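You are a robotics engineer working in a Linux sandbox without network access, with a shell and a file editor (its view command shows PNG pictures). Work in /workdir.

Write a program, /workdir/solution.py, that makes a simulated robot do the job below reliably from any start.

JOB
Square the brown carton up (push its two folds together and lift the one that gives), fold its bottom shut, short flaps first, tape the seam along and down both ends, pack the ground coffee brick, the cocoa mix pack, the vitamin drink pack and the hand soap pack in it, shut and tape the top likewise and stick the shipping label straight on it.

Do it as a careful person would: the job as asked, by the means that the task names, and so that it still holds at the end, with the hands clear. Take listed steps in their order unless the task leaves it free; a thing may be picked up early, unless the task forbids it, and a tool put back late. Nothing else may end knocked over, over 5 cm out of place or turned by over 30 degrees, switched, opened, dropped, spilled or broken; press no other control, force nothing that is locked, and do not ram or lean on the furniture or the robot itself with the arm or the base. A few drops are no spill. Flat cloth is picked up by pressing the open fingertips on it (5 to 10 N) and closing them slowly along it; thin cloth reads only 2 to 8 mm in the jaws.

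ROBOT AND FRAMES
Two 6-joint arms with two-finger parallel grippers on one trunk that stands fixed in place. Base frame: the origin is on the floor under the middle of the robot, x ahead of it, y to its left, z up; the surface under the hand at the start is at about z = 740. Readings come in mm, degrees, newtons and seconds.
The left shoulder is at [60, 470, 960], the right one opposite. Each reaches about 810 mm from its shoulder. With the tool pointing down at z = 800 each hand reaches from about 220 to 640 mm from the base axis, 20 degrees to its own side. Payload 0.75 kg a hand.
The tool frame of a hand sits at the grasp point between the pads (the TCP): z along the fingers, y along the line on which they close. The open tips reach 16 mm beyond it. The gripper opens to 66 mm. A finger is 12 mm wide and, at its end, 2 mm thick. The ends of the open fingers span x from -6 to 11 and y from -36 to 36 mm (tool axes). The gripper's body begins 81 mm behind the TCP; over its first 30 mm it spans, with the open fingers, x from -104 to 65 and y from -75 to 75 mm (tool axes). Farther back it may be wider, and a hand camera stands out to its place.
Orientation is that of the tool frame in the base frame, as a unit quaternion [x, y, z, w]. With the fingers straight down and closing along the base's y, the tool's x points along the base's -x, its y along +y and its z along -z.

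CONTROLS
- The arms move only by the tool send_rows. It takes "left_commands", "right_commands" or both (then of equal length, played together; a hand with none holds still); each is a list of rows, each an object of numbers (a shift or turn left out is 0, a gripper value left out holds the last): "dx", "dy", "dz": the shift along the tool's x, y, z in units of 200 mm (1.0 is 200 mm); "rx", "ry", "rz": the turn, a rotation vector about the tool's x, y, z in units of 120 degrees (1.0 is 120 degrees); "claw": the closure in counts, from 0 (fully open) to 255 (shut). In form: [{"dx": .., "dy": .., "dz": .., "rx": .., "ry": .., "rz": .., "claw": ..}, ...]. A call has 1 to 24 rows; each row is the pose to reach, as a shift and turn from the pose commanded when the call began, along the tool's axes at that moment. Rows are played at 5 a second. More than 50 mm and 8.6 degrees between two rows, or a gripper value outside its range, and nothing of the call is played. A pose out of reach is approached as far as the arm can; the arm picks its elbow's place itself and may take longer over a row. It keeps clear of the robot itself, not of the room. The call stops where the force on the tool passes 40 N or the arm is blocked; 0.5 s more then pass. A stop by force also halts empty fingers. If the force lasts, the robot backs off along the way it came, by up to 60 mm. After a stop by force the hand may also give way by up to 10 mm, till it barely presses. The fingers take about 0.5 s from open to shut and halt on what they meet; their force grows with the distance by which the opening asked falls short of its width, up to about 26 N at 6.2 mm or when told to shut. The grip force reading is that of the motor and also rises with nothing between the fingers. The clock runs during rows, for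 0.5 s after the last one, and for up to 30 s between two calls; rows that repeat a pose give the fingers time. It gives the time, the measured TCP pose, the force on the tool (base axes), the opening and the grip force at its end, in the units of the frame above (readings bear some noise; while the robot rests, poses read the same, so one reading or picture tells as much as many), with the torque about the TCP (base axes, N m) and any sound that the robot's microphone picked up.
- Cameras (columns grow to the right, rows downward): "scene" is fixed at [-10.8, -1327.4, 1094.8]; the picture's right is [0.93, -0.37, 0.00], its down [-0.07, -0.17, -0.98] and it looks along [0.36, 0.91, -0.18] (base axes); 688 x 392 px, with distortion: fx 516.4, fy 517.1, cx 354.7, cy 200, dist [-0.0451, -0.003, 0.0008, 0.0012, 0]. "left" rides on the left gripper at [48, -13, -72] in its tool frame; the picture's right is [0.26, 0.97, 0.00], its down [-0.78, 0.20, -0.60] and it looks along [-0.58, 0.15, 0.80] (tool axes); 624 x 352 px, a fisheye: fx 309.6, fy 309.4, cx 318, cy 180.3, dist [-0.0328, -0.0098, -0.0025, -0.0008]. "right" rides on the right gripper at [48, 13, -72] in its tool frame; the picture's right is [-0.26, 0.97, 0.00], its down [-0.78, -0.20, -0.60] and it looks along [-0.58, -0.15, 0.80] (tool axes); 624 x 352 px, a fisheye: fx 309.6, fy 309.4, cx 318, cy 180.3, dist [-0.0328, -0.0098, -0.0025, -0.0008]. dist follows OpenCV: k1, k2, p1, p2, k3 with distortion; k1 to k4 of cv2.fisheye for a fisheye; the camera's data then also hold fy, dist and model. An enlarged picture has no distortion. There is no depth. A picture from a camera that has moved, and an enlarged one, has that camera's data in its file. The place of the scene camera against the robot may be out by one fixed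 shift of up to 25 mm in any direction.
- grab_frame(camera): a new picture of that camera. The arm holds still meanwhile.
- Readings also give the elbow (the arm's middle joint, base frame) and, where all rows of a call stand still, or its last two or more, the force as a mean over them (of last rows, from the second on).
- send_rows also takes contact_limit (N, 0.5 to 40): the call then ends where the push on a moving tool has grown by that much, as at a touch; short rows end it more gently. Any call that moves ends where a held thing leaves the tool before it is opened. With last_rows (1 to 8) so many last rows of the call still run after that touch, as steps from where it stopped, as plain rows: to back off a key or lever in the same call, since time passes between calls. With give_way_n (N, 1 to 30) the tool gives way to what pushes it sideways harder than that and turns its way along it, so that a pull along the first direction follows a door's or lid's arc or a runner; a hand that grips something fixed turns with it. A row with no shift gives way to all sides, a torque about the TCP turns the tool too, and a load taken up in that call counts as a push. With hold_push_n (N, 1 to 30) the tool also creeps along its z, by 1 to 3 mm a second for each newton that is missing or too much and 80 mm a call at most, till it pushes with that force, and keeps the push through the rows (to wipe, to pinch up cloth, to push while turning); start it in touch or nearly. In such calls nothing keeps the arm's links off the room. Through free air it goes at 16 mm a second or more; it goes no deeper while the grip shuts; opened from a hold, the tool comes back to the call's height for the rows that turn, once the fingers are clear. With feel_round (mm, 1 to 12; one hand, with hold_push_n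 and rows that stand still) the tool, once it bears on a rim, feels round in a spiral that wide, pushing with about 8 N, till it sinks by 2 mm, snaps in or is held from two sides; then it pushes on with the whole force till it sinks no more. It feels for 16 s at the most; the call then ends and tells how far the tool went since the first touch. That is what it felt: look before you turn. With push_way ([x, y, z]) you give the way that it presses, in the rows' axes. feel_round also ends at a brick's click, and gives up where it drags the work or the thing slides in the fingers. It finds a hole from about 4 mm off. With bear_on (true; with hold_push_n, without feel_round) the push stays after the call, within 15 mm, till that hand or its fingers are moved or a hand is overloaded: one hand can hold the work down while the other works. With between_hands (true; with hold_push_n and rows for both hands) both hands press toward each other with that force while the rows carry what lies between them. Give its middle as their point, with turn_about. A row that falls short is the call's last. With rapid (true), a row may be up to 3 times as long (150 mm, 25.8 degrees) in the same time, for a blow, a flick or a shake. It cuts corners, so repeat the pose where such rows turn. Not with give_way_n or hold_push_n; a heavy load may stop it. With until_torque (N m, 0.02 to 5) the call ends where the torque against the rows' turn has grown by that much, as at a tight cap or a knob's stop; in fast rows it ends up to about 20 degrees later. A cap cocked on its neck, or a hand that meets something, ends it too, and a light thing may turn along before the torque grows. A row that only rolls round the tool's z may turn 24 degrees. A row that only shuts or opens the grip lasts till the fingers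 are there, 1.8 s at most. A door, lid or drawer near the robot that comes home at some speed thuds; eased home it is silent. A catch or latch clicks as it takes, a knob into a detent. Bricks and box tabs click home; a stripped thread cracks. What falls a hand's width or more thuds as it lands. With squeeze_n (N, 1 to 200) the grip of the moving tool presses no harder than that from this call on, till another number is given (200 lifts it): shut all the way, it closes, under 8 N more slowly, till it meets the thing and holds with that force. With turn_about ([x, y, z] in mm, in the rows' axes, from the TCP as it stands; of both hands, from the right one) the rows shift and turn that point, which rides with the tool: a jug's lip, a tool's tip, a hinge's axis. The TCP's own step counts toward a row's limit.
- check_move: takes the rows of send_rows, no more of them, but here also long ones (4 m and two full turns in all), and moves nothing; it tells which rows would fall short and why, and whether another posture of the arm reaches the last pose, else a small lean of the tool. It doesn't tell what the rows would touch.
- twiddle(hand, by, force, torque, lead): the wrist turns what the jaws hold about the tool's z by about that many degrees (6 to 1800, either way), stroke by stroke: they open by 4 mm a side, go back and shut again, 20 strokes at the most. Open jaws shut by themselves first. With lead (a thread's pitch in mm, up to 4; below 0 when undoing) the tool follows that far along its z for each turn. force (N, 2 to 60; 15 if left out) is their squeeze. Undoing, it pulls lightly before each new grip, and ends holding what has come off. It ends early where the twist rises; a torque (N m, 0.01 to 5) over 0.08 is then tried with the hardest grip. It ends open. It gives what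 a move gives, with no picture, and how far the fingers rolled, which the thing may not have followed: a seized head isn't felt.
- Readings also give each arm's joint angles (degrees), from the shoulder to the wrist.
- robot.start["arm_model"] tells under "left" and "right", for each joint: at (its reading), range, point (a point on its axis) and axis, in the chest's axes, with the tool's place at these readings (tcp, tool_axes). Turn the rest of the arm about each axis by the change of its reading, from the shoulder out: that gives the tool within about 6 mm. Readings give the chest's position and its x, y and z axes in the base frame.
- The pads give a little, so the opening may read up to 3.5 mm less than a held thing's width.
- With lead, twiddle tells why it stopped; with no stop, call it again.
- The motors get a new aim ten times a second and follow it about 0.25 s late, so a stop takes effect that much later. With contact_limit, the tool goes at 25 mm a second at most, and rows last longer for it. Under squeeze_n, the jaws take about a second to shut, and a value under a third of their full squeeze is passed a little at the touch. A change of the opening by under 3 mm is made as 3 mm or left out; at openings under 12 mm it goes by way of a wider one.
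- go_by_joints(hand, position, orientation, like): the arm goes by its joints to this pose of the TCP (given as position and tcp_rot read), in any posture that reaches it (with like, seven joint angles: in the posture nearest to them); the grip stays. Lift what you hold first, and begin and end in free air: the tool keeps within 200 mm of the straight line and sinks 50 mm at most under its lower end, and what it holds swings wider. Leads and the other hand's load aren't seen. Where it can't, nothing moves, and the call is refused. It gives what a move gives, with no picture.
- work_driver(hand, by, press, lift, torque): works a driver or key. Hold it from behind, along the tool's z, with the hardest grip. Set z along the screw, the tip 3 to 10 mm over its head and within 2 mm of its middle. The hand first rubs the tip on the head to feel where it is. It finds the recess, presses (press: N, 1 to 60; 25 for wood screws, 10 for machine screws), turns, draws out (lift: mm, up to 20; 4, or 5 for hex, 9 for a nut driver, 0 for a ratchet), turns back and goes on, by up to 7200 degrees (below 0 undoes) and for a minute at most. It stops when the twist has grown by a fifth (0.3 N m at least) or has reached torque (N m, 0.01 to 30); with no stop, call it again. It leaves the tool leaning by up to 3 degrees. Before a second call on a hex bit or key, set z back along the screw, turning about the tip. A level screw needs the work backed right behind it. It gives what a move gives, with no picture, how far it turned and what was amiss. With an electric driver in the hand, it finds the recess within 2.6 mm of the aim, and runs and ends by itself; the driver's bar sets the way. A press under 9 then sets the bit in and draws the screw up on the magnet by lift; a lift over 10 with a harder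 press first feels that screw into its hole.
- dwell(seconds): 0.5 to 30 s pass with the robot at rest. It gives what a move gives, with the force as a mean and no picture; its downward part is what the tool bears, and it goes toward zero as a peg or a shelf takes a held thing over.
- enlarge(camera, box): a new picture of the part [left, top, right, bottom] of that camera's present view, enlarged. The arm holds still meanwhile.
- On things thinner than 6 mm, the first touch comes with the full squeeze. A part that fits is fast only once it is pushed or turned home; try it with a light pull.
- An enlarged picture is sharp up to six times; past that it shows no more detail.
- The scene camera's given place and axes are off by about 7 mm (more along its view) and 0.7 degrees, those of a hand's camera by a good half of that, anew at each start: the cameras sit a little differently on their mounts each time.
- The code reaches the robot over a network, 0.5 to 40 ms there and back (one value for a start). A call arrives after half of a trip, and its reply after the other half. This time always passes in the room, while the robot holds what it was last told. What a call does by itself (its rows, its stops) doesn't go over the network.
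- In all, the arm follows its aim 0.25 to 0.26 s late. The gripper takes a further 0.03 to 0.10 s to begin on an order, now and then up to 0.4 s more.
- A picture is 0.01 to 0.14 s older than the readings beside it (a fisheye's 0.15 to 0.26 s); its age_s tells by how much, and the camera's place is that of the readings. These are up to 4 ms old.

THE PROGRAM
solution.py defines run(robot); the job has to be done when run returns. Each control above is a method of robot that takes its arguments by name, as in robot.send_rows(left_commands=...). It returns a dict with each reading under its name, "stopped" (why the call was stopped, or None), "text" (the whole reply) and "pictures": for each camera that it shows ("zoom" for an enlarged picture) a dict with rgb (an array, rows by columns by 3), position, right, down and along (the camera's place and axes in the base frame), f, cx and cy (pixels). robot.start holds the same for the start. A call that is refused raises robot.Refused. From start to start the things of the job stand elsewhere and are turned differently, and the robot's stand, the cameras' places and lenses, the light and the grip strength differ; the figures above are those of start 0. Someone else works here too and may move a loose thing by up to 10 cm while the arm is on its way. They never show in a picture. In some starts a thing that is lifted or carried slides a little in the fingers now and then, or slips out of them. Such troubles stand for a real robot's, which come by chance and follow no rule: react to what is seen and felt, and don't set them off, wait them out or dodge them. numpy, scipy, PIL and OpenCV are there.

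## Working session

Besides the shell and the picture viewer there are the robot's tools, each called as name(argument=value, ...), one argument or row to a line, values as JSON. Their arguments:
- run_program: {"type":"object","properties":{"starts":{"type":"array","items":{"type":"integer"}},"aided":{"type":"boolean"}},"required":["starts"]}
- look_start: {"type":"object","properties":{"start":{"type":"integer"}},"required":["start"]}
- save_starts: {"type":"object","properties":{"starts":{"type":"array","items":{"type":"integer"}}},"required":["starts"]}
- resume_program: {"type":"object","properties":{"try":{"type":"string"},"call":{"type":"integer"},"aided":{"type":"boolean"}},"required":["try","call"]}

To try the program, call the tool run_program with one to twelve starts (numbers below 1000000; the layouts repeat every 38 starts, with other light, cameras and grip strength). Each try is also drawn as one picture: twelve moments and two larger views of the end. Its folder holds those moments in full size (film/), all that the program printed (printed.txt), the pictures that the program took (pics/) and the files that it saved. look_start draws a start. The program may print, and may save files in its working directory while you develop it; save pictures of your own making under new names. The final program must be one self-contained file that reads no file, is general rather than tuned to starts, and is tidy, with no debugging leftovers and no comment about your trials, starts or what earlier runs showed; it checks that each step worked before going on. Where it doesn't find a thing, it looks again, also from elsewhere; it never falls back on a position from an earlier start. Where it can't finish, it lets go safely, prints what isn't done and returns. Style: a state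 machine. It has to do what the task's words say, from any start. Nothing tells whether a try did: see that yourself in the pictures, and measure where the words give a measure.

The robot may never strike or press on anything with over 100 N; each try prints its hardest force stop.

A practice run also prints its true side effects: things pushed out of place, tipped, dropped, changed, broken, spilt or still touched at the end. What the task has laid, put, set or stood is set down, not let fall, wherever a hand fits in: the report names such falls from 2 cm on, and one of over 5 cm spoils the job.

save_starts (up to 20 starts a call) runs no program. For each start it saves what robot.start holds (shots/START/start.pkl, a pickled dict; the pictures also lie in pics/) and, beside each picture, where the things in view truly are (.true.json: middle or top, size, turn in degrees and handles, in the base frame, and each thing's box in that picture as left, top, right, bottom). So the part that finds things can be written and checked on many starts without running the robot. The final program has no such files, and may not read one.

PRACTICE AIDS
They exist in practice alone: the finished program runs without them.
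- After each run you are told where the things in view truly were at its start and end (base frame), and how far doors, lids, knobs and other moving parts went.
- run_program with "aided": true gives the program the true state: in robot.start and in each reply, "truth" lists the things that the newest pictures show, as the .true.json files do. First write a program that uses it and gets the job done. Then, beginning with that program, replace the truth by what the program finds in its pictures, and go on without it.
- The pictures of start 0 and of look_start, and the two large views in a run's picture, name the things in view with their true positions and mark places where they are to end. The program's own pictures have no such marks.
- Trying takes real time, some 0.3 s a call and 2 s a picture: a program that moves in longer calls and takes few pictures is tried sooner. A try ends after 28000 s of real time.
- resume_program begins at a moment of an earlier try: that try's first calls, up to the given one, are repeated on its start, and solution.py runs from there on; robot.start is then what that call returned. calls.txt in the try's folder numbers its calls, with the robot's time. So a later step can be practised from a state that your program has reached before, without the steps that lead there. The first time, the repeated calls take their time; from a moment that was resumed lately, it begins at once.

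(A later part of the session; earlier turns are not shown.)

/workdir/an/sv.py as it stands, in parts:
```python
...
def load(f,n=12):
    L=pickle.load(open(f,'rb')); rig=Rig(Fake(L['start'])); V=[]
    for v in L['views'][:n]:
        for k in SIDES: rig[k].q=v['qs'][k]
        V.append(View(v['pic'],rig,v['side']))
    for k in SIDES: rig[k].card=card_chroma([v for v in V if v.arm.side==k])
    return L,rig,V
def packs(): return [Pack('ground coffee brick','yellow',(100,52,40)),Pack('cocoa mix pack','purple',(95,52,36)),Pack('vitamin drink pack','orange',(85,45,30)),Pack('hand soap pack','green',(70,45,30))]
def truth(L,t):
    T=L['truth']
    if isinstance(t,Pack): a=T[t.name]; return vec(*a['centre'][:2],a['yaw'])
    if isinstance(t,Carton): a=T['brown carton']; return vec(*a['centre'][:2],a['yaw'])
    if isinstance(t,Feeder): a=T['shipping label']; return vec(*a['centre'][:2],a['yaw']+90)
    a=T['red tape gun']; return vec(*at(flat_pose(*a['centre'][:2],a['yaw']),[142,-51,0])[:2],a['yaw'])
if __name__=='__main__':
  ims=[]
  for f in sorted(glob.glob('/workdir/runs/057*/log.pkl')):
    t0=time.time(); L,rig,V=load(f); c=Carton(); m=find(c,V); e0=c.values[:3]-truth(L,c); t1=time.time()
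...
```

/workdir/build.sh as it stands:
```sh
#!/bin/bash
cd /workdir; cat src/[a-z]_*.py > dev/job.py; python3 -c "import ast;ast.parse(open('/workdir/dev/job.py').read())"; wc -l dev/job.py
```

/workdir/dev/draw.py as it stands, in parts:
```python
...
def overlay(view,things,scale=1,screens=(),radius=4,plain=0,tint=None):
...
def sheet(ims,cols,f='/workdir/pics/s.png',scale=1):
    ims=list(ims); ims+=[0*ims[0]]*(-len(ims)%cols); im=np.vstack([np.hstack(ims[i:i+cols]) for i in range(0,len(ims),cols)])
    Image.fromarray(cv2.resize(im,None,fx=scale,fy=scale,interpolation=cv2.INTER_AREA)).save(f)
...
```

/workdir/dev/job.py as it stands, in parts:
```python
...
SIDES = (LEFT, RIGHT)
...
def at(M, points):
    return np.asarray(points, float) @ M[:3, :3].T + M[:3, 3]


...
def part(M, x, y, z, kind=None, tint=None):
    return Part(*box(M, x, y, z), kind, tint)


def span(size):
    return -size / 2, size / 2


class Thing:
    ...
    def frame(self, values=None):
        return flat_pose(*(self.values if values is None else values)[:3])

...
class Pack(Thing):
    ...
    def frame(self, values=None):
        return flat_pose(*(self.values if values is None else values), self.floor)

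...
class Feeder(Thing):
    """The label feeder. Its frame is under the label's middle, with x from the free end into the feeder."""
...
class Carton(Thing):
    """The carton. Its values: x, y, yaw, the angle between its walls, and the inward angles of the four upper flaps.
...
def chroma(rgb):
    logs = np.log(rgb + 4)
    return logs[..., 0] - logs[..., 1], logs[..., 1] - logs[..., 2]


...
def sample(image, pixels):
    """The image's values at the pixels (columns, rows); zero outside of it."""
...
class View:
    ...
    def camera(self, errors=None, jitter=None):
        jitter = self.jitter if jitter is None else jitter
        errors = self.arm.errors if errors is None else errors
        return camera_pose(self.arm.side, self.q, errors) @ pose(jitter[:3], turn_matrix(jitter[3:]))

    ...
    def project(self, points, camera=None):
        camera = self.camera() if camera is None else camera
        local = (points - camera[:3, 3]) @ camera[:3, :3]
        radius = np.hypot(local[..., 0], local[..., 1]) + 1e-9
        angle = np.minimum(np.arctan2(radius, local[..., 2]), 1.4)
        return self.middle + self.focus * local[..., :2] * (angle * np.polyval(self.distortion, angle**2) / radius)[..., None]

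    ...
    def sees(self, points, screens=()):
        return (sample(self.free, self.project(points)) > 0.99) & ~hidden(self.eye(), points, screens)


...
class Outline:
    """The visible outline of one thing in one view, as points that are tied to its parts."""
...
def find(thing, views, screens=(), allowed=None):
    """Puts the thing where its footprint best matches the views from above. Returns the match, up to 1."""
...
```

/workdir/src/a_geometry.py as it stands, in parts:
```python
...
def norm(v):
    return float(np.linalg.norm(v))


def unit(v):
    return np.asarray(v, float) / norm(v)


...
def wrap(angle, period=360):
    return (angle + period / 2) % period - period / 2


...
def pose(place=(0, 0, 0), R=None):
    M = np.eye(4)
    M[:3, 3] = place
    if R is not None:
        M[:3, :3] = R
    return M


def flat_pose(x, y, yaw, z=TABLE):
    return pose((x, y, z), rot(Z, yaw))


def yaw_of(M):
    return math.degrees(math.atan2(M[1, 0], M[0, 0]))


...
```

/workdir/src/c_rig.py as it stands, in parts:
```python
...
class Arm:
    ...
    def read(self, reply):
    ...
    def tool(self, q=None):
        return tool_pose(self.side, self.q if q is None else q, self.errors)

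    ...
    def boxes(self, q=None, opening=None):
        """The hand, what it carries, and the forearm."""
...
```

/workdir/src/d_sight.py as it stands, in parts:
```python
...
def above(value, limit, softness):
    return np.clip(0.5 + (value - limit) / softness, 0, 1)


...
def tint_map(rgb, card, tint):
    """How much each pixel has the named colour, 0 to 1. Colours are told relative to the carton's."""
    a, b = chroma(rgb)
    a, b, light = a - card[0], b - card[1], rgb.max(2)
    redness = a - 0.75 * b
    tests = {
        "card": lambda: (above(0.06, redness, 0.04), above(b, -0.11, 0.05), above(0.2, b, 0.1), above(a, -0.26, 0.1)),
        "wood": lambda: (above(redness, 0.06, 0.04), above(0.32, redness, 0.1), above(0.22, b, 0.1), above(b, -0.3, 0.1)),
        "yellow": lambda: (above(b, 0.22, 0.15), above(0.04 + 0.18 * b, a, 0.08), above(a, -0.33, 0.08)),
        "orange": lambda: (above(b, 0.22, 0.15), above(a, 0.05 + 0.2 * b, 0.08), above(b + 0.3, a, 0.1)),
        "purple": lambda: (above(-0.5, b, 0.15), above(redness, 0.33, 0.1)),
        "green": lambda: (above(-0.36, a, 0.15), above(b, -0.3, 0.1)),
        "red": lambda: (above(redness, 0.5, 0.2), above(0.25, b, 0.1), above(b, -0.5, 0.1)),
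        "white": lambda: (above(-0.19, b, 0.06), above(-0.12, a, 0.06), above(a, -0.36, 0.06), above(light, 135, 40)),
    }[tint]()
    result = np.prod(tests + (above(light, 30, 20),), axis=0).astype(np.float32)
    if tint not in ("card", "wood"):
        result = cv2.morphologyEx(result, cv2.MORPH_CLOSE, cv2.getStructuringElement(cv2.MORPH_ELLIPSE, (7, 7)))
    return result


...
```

View /workdir/pics/o.png

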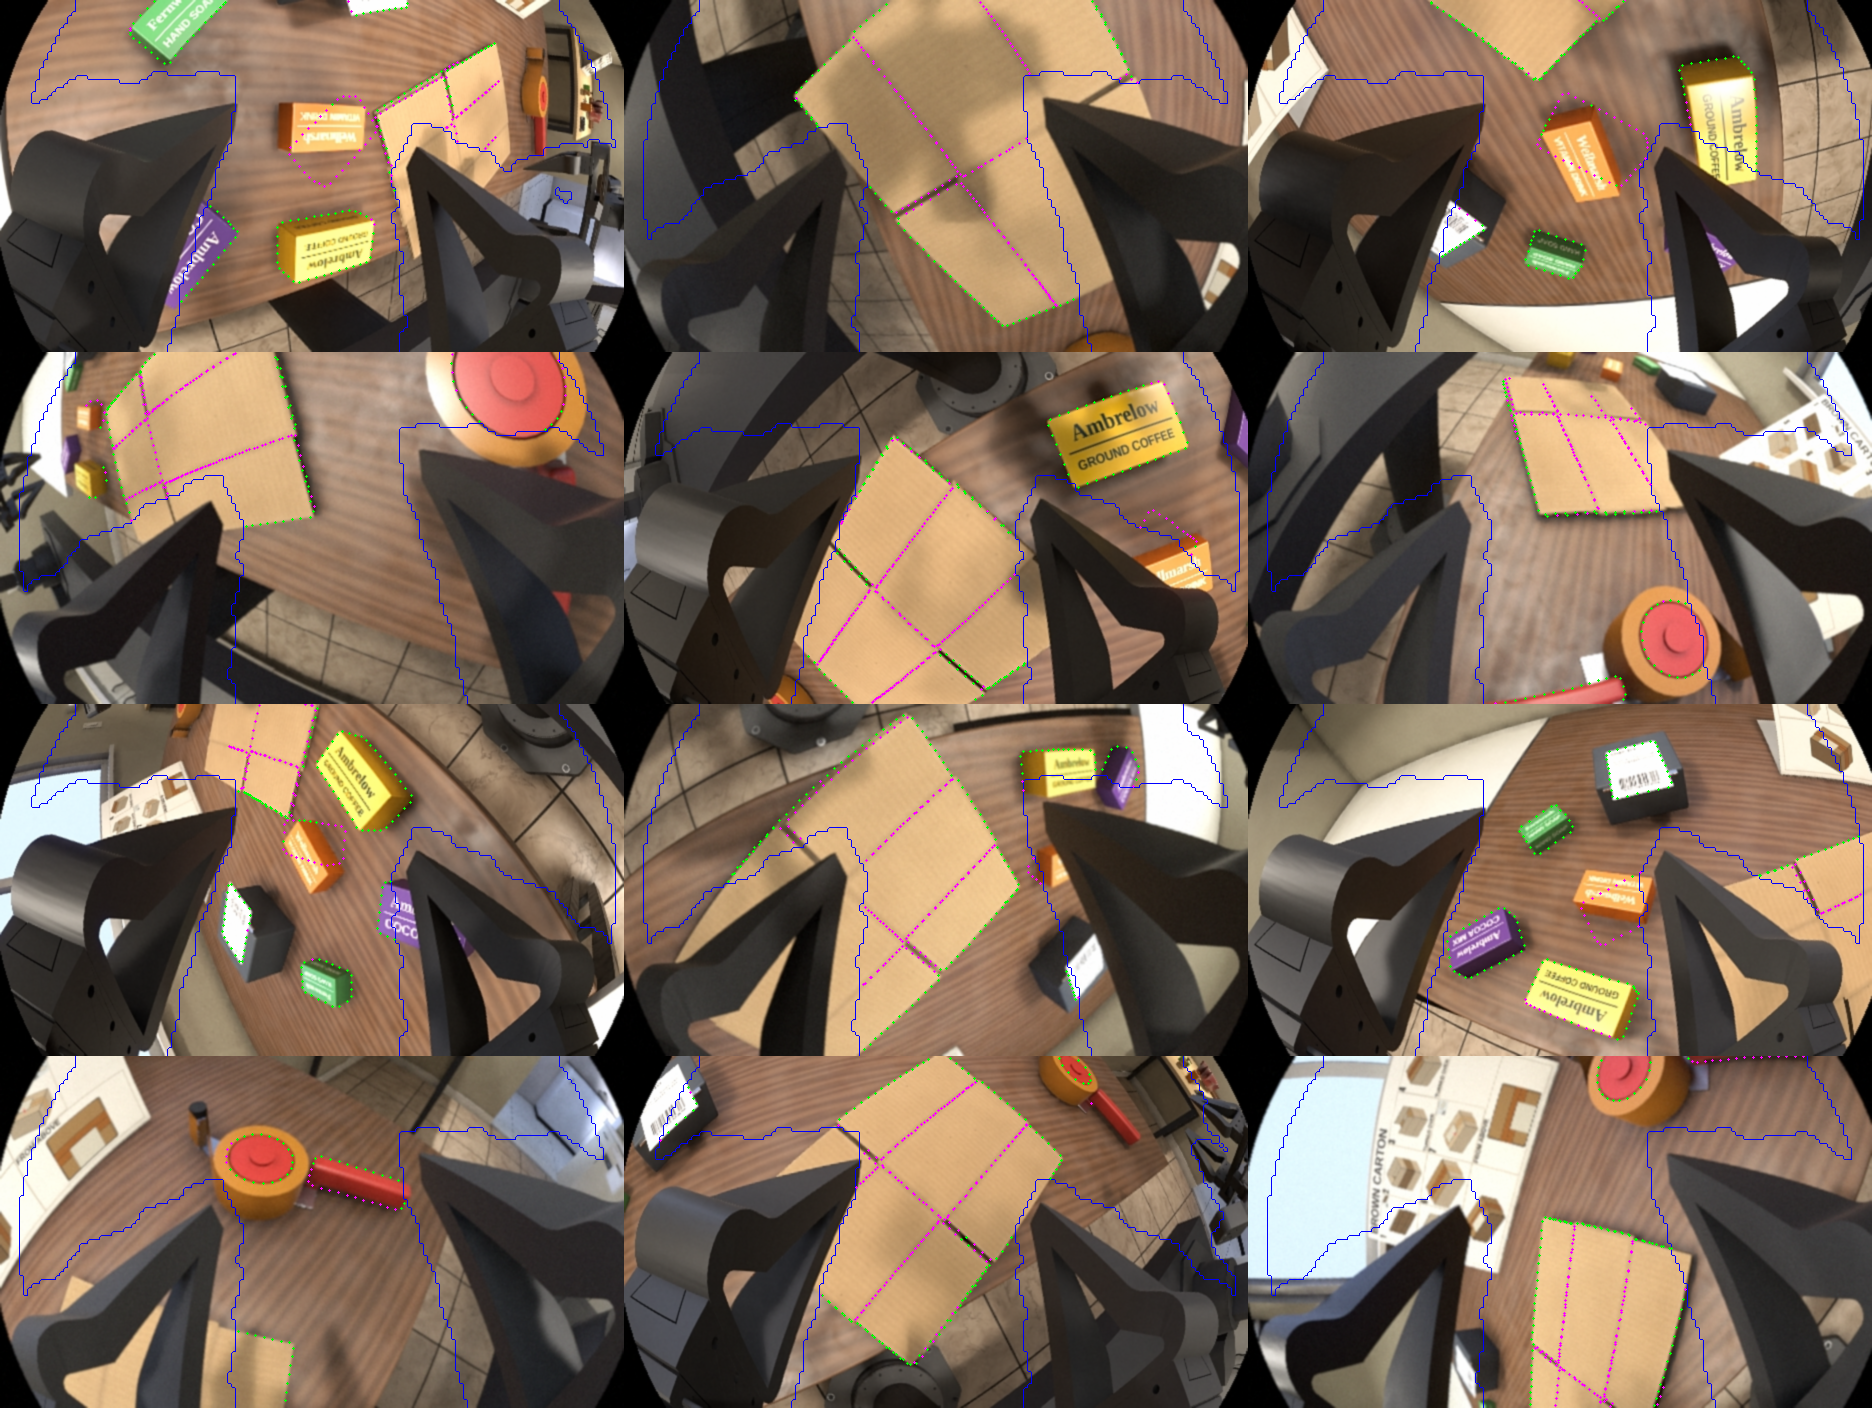

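View /workdir/pics/s.png

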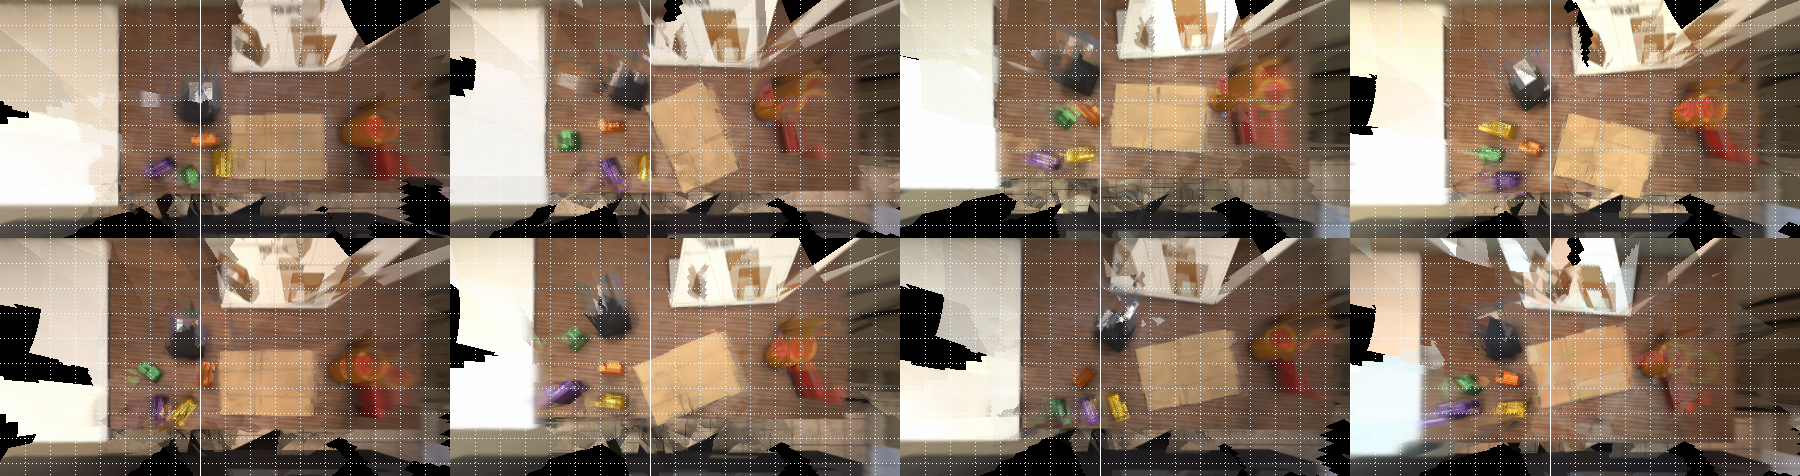

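```bash
cd /workdir; cat > an/col2.py <<'E'
from sv import *
ims=[]
for f in sorted(glob.glob('/workdir/runs/057*/log.pkl')):
    L,rig,V=load(f); c=Carton(); c.values[:3]=truth(L,c); th=[c]
    for t in packs()+[Feeder(),Gun()]: t.values=truth(L,t); th.append(t)
    fit(V,[c],(40,30,20,12,7,4),calibrate=True); d=c.values[:3]-truth(L,c)
    for t in th[1:]: t.values[:2]+=d[:2]
    fit(V,th,(12,8,5,3),calibrate=True)
    pickle.dump(([t.values for t in th],{k:rig[k].errors for k in SIDES}),open(f.replace('log.pkl','fit.pkl'),'wb'))
    im=np.zeros((400,450,3),np.uint8)
    def plot(P,col,scr,thr=0):
        for v in V:
            ok=v.sees(P,scr)&(np.linalg.norm(P-v.eye(),axis=1)<500); C=sample(v.rgb,v.project(P[ok]))
            if not len(C): continue
            a,b=chroma(C); a=a-v.arm.card[0]; b=b-v.arm.card[1]; ix=np.clip(((a+.5)*400).astype(int),0,449); iy=np.clip(((b+.45)*280).astype(int),0,399); im[iy,ix]=col
    allb=[b for t in th for b in t.boxes()]; rng=np.random.default_rng(0)
    P=np.c_[rng.uniform(300,650,3000),rng.uniform(-700,300,3000),np.full(3000,740.)]; plot(P,(90,90,255),allb)
    for t,col in((th[1],(255,255,0)),(th[3],(255,80,0))): plot(at(t.frame(),np.c_[rng.uniform(-.45,.45,(700,2))*t.size[:2],np.full(700,t.size[2]+.5)]),col,allb)
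    plot(at(c.frame(),np.c_[rng.uniform(50,250,500),rng.uniform(-115,115,500),np.full(500,13)]),(255,255,255),allb)
    for t in np.arange(-.4,1.1,.2): im[::4,min(449,int((t+.5)*400))]=90; im[min(399,int((t+.45)*280)),::4]=90
    im[:,200]=120; im[126]=120
    cv2.putText(im,f[18:-8],(330,20),0,.5,(255,255,255)); ims.append(im)
sheet(ims,4)
E
cd an; python3 col2.py
```

```text
(no output)
```

View /workdir/pics/s.png

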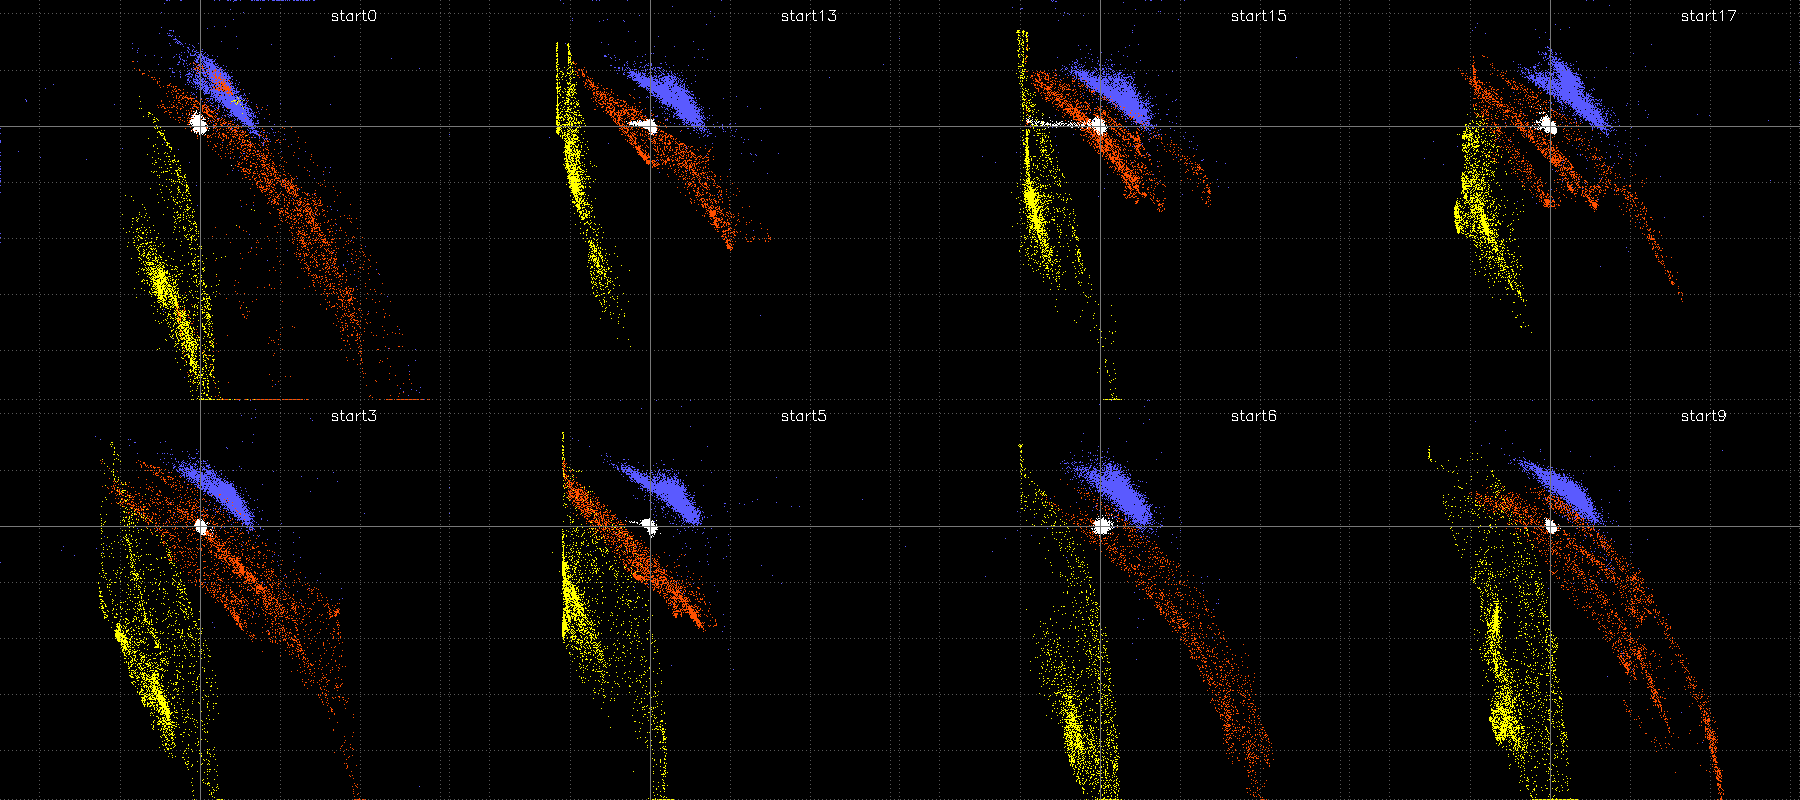

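```bash
cd /workdir; python3 - <<'E'
s=open('src/d_sight.py').read()
s=s.replace('''(above(b, 0.22, 0.15), above(0.04 + 0.18 * b, a, 0.08), above(a, -0.33, 0.08)),''','''(above(-0.15, redness, 0.06), above(b, 0.1, 0.1), above(0.2 * b - 0.05, a, 0.05), above(a, -0.35, 0.08)),''')
s=s.replace('''(above(b, 0.22, 0.15), above(a, 0.05 + 0.2 * b, 0.08), above(b + 0.3, a, 0.1)),''','''(above(b, 0.11, 0.06), above(a, 0.2 * b - 0.05, 0.05), above(b + 0.15, a, 0.1)),''')
s=s.replace('''    if tint not in ("card", "wood"):
        result = cv2.morphologyEx(result, cv2.MORPH_CLOSE, cv2.getStructuringElement(cv2.MORPH_ELLIPSE, (7, 7)))
    return result
''','''    return result if tint in ("card", "wood", "red") else without_lettering(result)


def without_lettering(shares):
    """Fills each patch of a tint up to its convex hull."""
    mask = cv2.morphologyEx((shares > 0.5).astype(np.uint8), cv2.MORPH_OPEN, np.ones((2, 2)), anchor=(0, 0))
    mask = cv2.morphologyEx(mask, cv2.MORPH_CLOSE, cv2.getStructuringElement(cv2.MORPH_ELLIPSE, (9, 9)))
    filled = np.zeros_like(shares)
    for patch in cv2.findContours(mask, cv2.RETR_EXTERNAL, cv2.CHAIN_APPROX_SIMPLE)[0]:
        cv2.fillConvexPoly(filled, cv2.convexHull(patch), 1)
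    return np.maximum(shares, cv2.erode(filled, np.ones((3, 3))))
''')
s=s.replace("cv2.MORPH_OPEN, np.ones((2, 2)), anchor=(0, 0))","cv2.MORPH_OPEN, np.ones((3, 3)))")
open('src/d_sight.py','w').write(s)
E
./build.sh; cat > an/tips.py <<'E'
from sv import *
ims=[]
for f in sorted(glob.glob('/workdir/runs/057*/log.pkl')):
    L,rig,V=load(f); vals,err=pickle.load(open(f.replace('log.pkl','fit.pkl'),'rb'))
    row=[]
    for k in SIDES:
        rig[k].errors=err[k]; Vk=[v for v in V if v.arm.side==k]; med=np.percentile([v.rgb for v in Vk],70,axis=0).astype(np.float32); v=Vk[0]
        y,z=np.meshgrid(np.arange(-55,55,.25),np.arange(30,-15,-.25)); P=at(rig[k].tool(v.q),np.stack([11+0*y,y,z],-1))
        im=np.clip(sample(med,v.project(P))*1.3,0,255).astype(np.uint8)
        im[56]=(0,255,0); im[:,220-132]=(0,255,0); im[:,220+132]=(0,255,0); cv2.putText(im,f[18:-8]+k[0]+str(err[k][9:12].round(1)),(100,20),0,.45,(255,255,0)); row.append(im)
    ims.append(np.hstack(row))
sheet(ims,2)
E
cd an; python3 tips.py
```

```text
971 dev/job.py
```

View /workdir/pics/s.png

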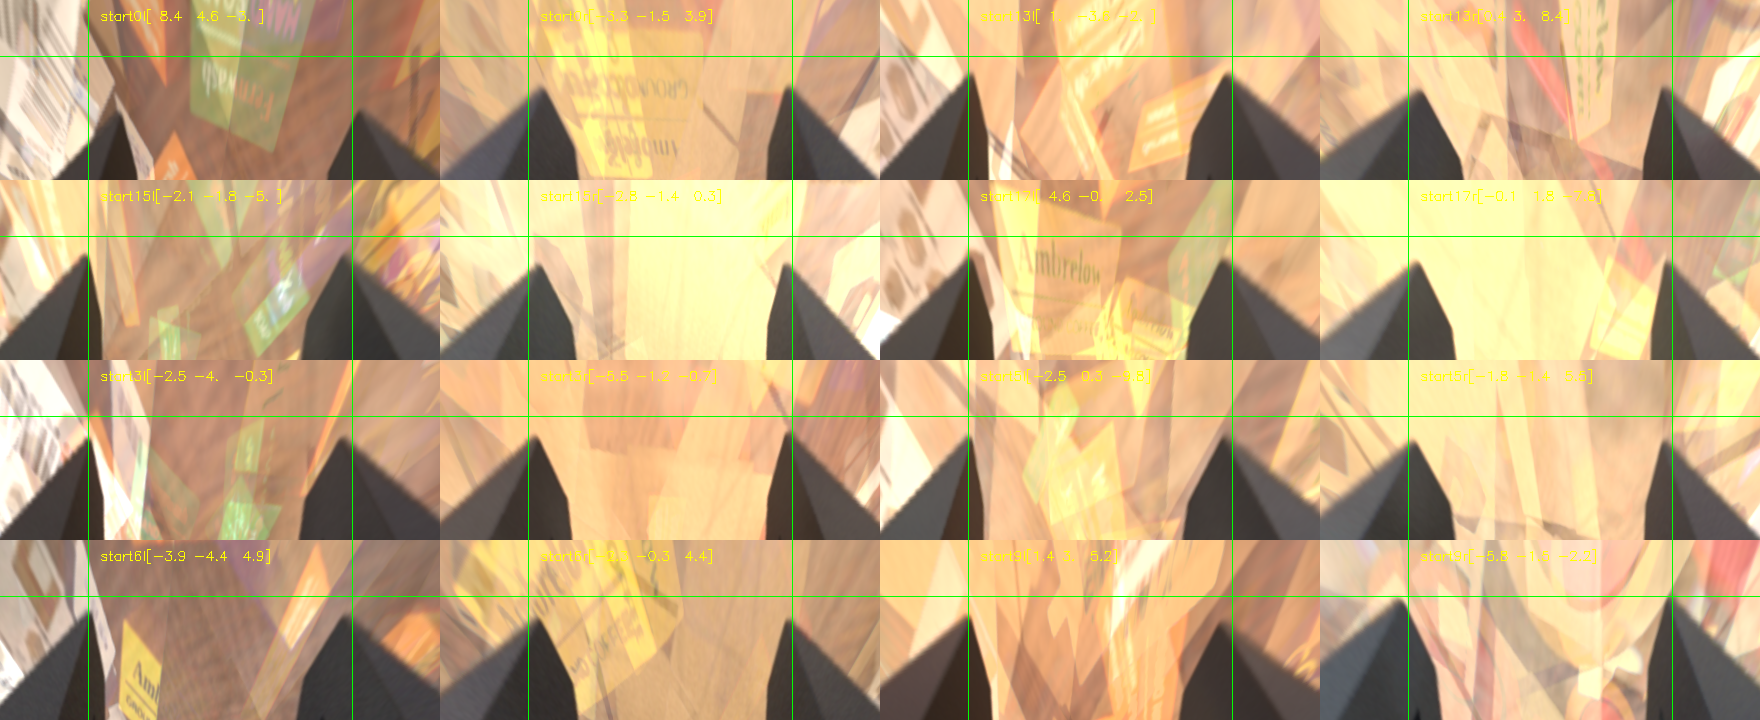

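```bash
cd /workdir; cat > an/tips2.py <<'E'
from sv import *
from scipy.optimize import least_squares
def survey(V,c):
    th=[c]; gx,gy=np.meshgrid(MAP_X,MAP_Y,indexing='ij'); al=gx<700; ms=[]
    for t in [Gun(),Feeder()]+packs():
        m=find(t,V,allowed=al if not isinstance(t,Gun) else None); th.append(t); ms.append(m)
        if isinstance(t,Gun): g=at(t.frame(),[-103,58,0]); al=al&(np.hypot(gx-g[0],gy-g[1])>130)
        if isinstance(t,Feeder): t.values[2]=wrap(t.values[2],180)
    return th,ms
def tips(Vk):
    v=Vk[0]; light=np.percentile([u.rgb.max(2) for u in Vk],75,axis=0); out=[]
    for s in(-1,1):
        p=v.project(at(v.arm.tool(v.q),[[8.5,34*s,16],[8.5,44*s,-4]])); d=unit(p[0]-p[1])
        g=np.stack(np.meshgrid(*[np.arange(-45,45,.25)]*2),-1)+p[0]; I=sample(light.astype(np.float32),g)
        lo,hi=np.percentile(I,(8,70)); dark=(I<(lo+hi)/2).astype(np.uint8); n,lab,st,_=cv2.connectedComponentsWithStats(dark); G=g[lab==1+st[1:,4].argmax()]
        r=G@d; out.append(G[r>r.max()-1].mean(0))
    return np.array(out)
if __name__=='__main__':
  R={k:[] for k in SIDES}
  for f in sorted(glob.glob('/workdir/runs/057*/log.pkl')):
    L,rig,V=load(f,16); c=Carton(); c.values[:3]=truth(L,c); T={k:tips([v for v in V if v.arm.side==k]) for k in SIDES}
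    fit(V,[c],(40,30,20,12,7,4),calibrate=True); th,ms=survey(V,c); s=fit(V,th,(12,8,5,3,3),calibrate=True)
    e=np.array([t.values[:3]-truth(L,t) for t in th]); e[:,2]=wrap(e[:,2],180); print(f[18:-8],np.round(ms,2).tolist(),*(e-e[0]*[1,1,0]))
    pickle.dump(([t.values for t in th],{k:rig[k].errors for k in SIDES}),open(f.replace('log.pkl','fit.pkl'),'wb'))
    for k in SIDES: R[k].append(([v for v in V if v.arm.side==k][0],T[k]))
  for k in SIDES:
    def res(x): return np.array([(v.project(at(v.arm.tool(v.q),x.reshape(2,3)),v.camera(jitter=np.zeros(6)))-T).ravel() for v,T in R[k]])
    x0=np.array([8.5,-34,16,8.5,34,16]); x=least_squares(lambda x:np.r_[res(x).ravel(),(x-x0)*[.01,.01,5,.01,.01,5]],x0).x; print(k,x); print(res(x))
E
cd an; time python3 tips2.py
```

```text
start0 [0.53, 0.86, 0.8, 0.75, 0.67, 0.76] [0.  0.  0.2] [-24.6 -36.8 -22. ] [-1.7  0.2 -0. ] [-0.6 -1.   0.9] [-2.  -0.3  0.2] [-0.7 -0.3  0.4] [-1.3 -1.1  0.7]
start13 [0.67, 0.9, 0.44, 0.75, 0.62, 0.66] [0.  0.  0.5] [0.9 6.3 1.6] [-3.3  1.7 -0.3] [-2.2 -0.7  0.6] [-3.   0.1 -0.1] [-2.   0.4 -0.3] [-3.8  0.9  0.2]
start15 [0.67, 0.87, 0.77, 0.82, 0.64, 0.73] [ 0.   0.  -0.2] [0.3 5.2 1.5] [-1.5 -0.8  0.3] [-0.7 -0.2 -0.4] [0.4 0.9 0. ] [-0.  -0.3 -0.6] [ 0.8 -0.1  0.1]
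start17 [0.64, 0.83, 0.78, 0.73, 0.72, 0.88] [0.  0.  0.4] [-2.   7.2  2.6] [-2.2 -0.4  0.2] [-0.3  0.4 -0.4] [-1.6 -0.4  0.3] [-0.6 -0.6  0.2] [-0.2  0.2  0.1]
start3 [0.61, 0.87, 0.83, 0.69, 0.72, 0.82] [0. 0. 0.] [-12.1 -16.2  -9.3] [-0.1 -0.2 -0.1] [-0.4  0.3 -0.3] [-0.3  0.7  0.1] [ 0.4 -0.2 -0.5] [0.6 0.8 0.1]
start5 [0.65, 0.79, 0.84, 0.75, 0.6, 0.79] [ 0.   0.  -0.6] [-3.3  2.6  0.7] [ 1.4 -2.5 -0.3] [ 1.6 -0.3 -0.3] [3.  0.6 0.1] [ 1.9 -1.2 -1.1] [ 3.3 -1.  -0. ]
start6 [0.58, 0.88, 0.8, 0.77, 0.73, 0.73] [ 0.   0.  -0.4] [-31.9 -38.5 -23.4] [ 1.6 -1.6 -0.6] [ 2.4  0.1 -0.4] [ 2.7  0.7 -0.8] [ 3.7  0.4 -0.7] [ 3.4  1.7 -0.7]
start9 [0.6, 0.83, 0.84, 0.76, 0.74, 0.7] [ 0.   0.  -0.5] [-1.3  3.8  0.8] [ 0.5 -0.8  0. ] [ 0.6  0.3 -0.2] [ 1.9  1.6 -1.3] [ 1.4  0.  -0.2] [ 1.4  1.6 -0.4]
left [  8.3 -33.5  16.    7.9  33.1  16. ]
[[ 0.4  0.   0.5 -0.7]
 [-2.6 -0.8 -1.5 -0.1]
 [ 1.9 -0.1  0.2  0.3]
 [ 0.2 -0.4  0.9 -0.2]
 [ 0.6 -0.9  0.2 -0.3]
 [-1.1 -0.8 -0.2  0.5]
 [-1.1  1.5 -1.1  0.8]
 [ 1.6  1.3  0.9 -0.3]]
right [  7.4 -33.8  16.    7.8  32.8  16. ]
[[-2.1 -3.8 -3.4 -4.2]
 [ 1.  -1.9  0.6 -1.5]
 [-1.6 -0.1 -1.6 -0.7]
 [-0.6  0.2 -0.5 -0.6]
 [-1.2  0.7  1.3  1.4]
 [ 2.1  0.2  1.3  0.6]
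 [-1.1  1.5 -1.1  0.4]
 [ 3.5  3.5  3.4  4.8]]
real	1m53.684s
user	1m58.101s
sys	0m5.979s
```

```bash
cd /workdir; cat > an/gun1.py <<'E'
from sv import *
class G2(Gun):
    def __init__(s,v): s.values=np.r_[v,38,25,-295,-167,23,45,16]
    def doubt(s): return np.r_[.5,.5,.2,3,5,8,8,5,5,5]
    def parts(s,v):
        M=s.frame(v); roll=M@pose((-103,58.5,0))
        return [part(roll,span(2*v[3]),span(2*v[3]),(v[4]-2,v[4]),'disc','red'),part(M,v[5:7],v[7:9],span(2*v[9]),'solid','red'),part(roll,span(80),span(80),(-29,20))]
ims=[]
for n in (5,9,13,15,17,0,6,3):
    f=f'/workdir/runs/057_start{n}/log.pkl'; L,rig,V=load(f,16); vals,err=pickle.load(open(f.replace('log.pkl','fit.pkl'),'rb'))
    for k in SIDES: rig[k].errors=err[k]
    c=Carton(); c.values=vals[0]; g=Gun(); Tg=c.frame()@inv(flat_pose(*truth(L,c)))@flat_pose(*truth(L,g)); g=G2(vec(*Tg[:2,3],yaw_of(Tg)))
    V=[v for v in V if v.arm.side==RIGHT]; s=fit(V,[g],(10,6,4,3,3)); print(n,s[g],g.values[:3]-vec(*Tg[:2,3],yaw_of(Tg)),g.values[3:])
    if n in(5,9,13): 
        best=sorted(V,key=lambda v:-len(Outline(v,g,[]).pixels))[:3]; ims+=[overlay(v,[g]) for v in best]
sheet(ims,3)
E
cd an; python3 gun1.py; ls ../runs/049*/pics ../runs/045*/pics ../runs/047*/pics | grep right | head -20
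```

```text
Traceback (most recent call last):
  File "/workdir/an/gun1.py", line 13, in <module>
    V=[v for v in V if v.arm.side==RIGHT]; s=fit(V,[g],(10,6,4,3,3)); print(n,s[g],g.values[:3]-vec(*Tg[:2,3],yaw_of(Tg)),g.values[3:])
                                             ~~~^^^^^^^^^^^^^^^^^^^^
  File "/workdir/dev/job.py", line 896, in fit
    variants = {thing: [thing.parts(thing.values + 0.02 * e) for e in np.vstack([0 * thing.values, np.eye(len(thing.values))])]
                        ~~~~~~~~~~~^^^^^^^^^^^^^^^^^^^^^^^^^
  File "/workdir/an/gun1.py", line 6, in parts
    M=s.frame(v); roll=M@pose((-103,58.5,0))
  File "/workdir/dev/job.py", line 354, in frame
    return flat_pose(*(self.values if values is None else values), TABLE + 29)
TypeError: flat_pose() takes from 3 to 4 positional arguments but 11 were given
```

View /workdir/pics/s.png

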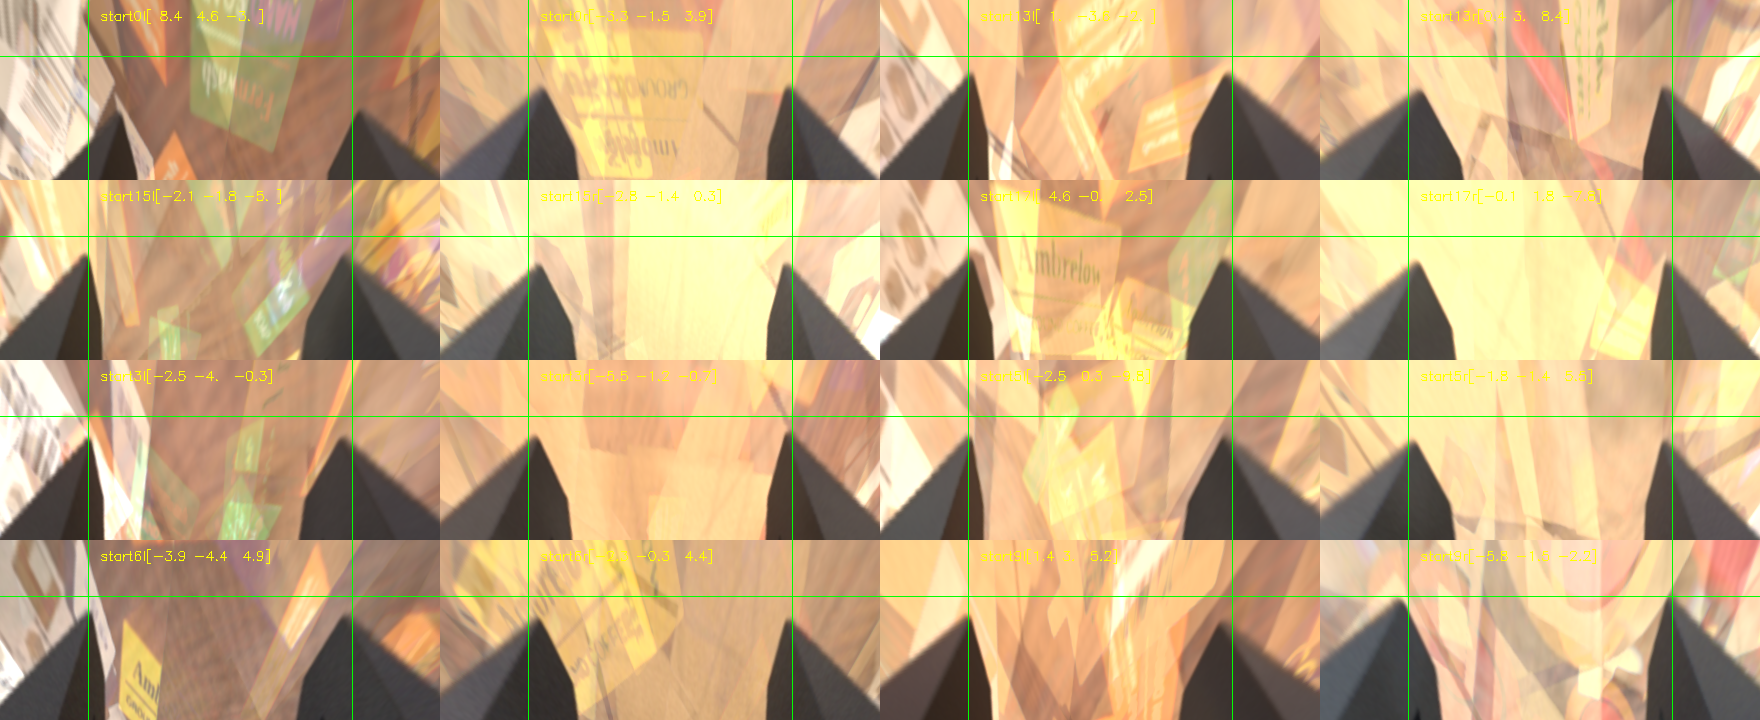

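```bash
cd /workdir/an; sed -i 's/M=s.frame(v); roll=M@pose((-103,58.5,0))/M=s.frame(v[:3]); roll=M@pose((v[10],v[11],0))/; s/np.r_\[v,38,25,-295,-167,23,45,16\]/np.r_[v,38,25,-295,-167,23,45,16,-103,58.5]/; s/np.r_\[.5,.5,.2,3,5,8,8,5,5,5\]/np.r_[.1,.1,.03,3,5,8,8,5,5,5,5,5]/' gun1.py; python3 gun1.py; find ../runs/04[4-9]* ../runs/05[0-2]* -name '*right.png' | head
```

```text
5 [126 193] [0. 0. 0.] [  38.    23.7 -291.6 -163.6   22.2   44.2   16.  -101.2   60. ]
9 [165 235] [ 0.  0. -0.] [  38.    23.7 -291.1 -163.1   22.1   44.1   16.  -101.    60.8]
13 [169 228] [-0.  0.  0.] [  38.    25.6 -294.9 -166.9   22.7   44.7   16.  -106.4   60.4]
15 [157 206] [0. 0. 0.] [  38.    24.6 -292.4 -164.4   23.    45.    16.  -103.6   59.9]
17 [124 152] [-0. -0.  0.] [  38.    24.  -294.4 -166.4   22.2   44.2   16.  -107.4   60.5]
0 [34 39] [-0. -0.  0.] [  38.    21.8 -294.1 -166.1   22.6   44.6   16.  -106.2   57.7]
6 [50 61] [-0.  0. -0.] [  38.    22.6 -292.8 -164.8   24.2   46.2   16.  -104.8   58.7]
3 [56 72] [-0.  0. -0.] [  38.    23.5 -292.9 -164.9   23.4   45.4   16.  -106.6   60.8]
../runs/046_start18/pics/158_right.png
../runs/052_start18/pics/278_right.png
../runs/052_start18/pics/271_right.png
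../runs/052_start18/pics/285_right.png
```

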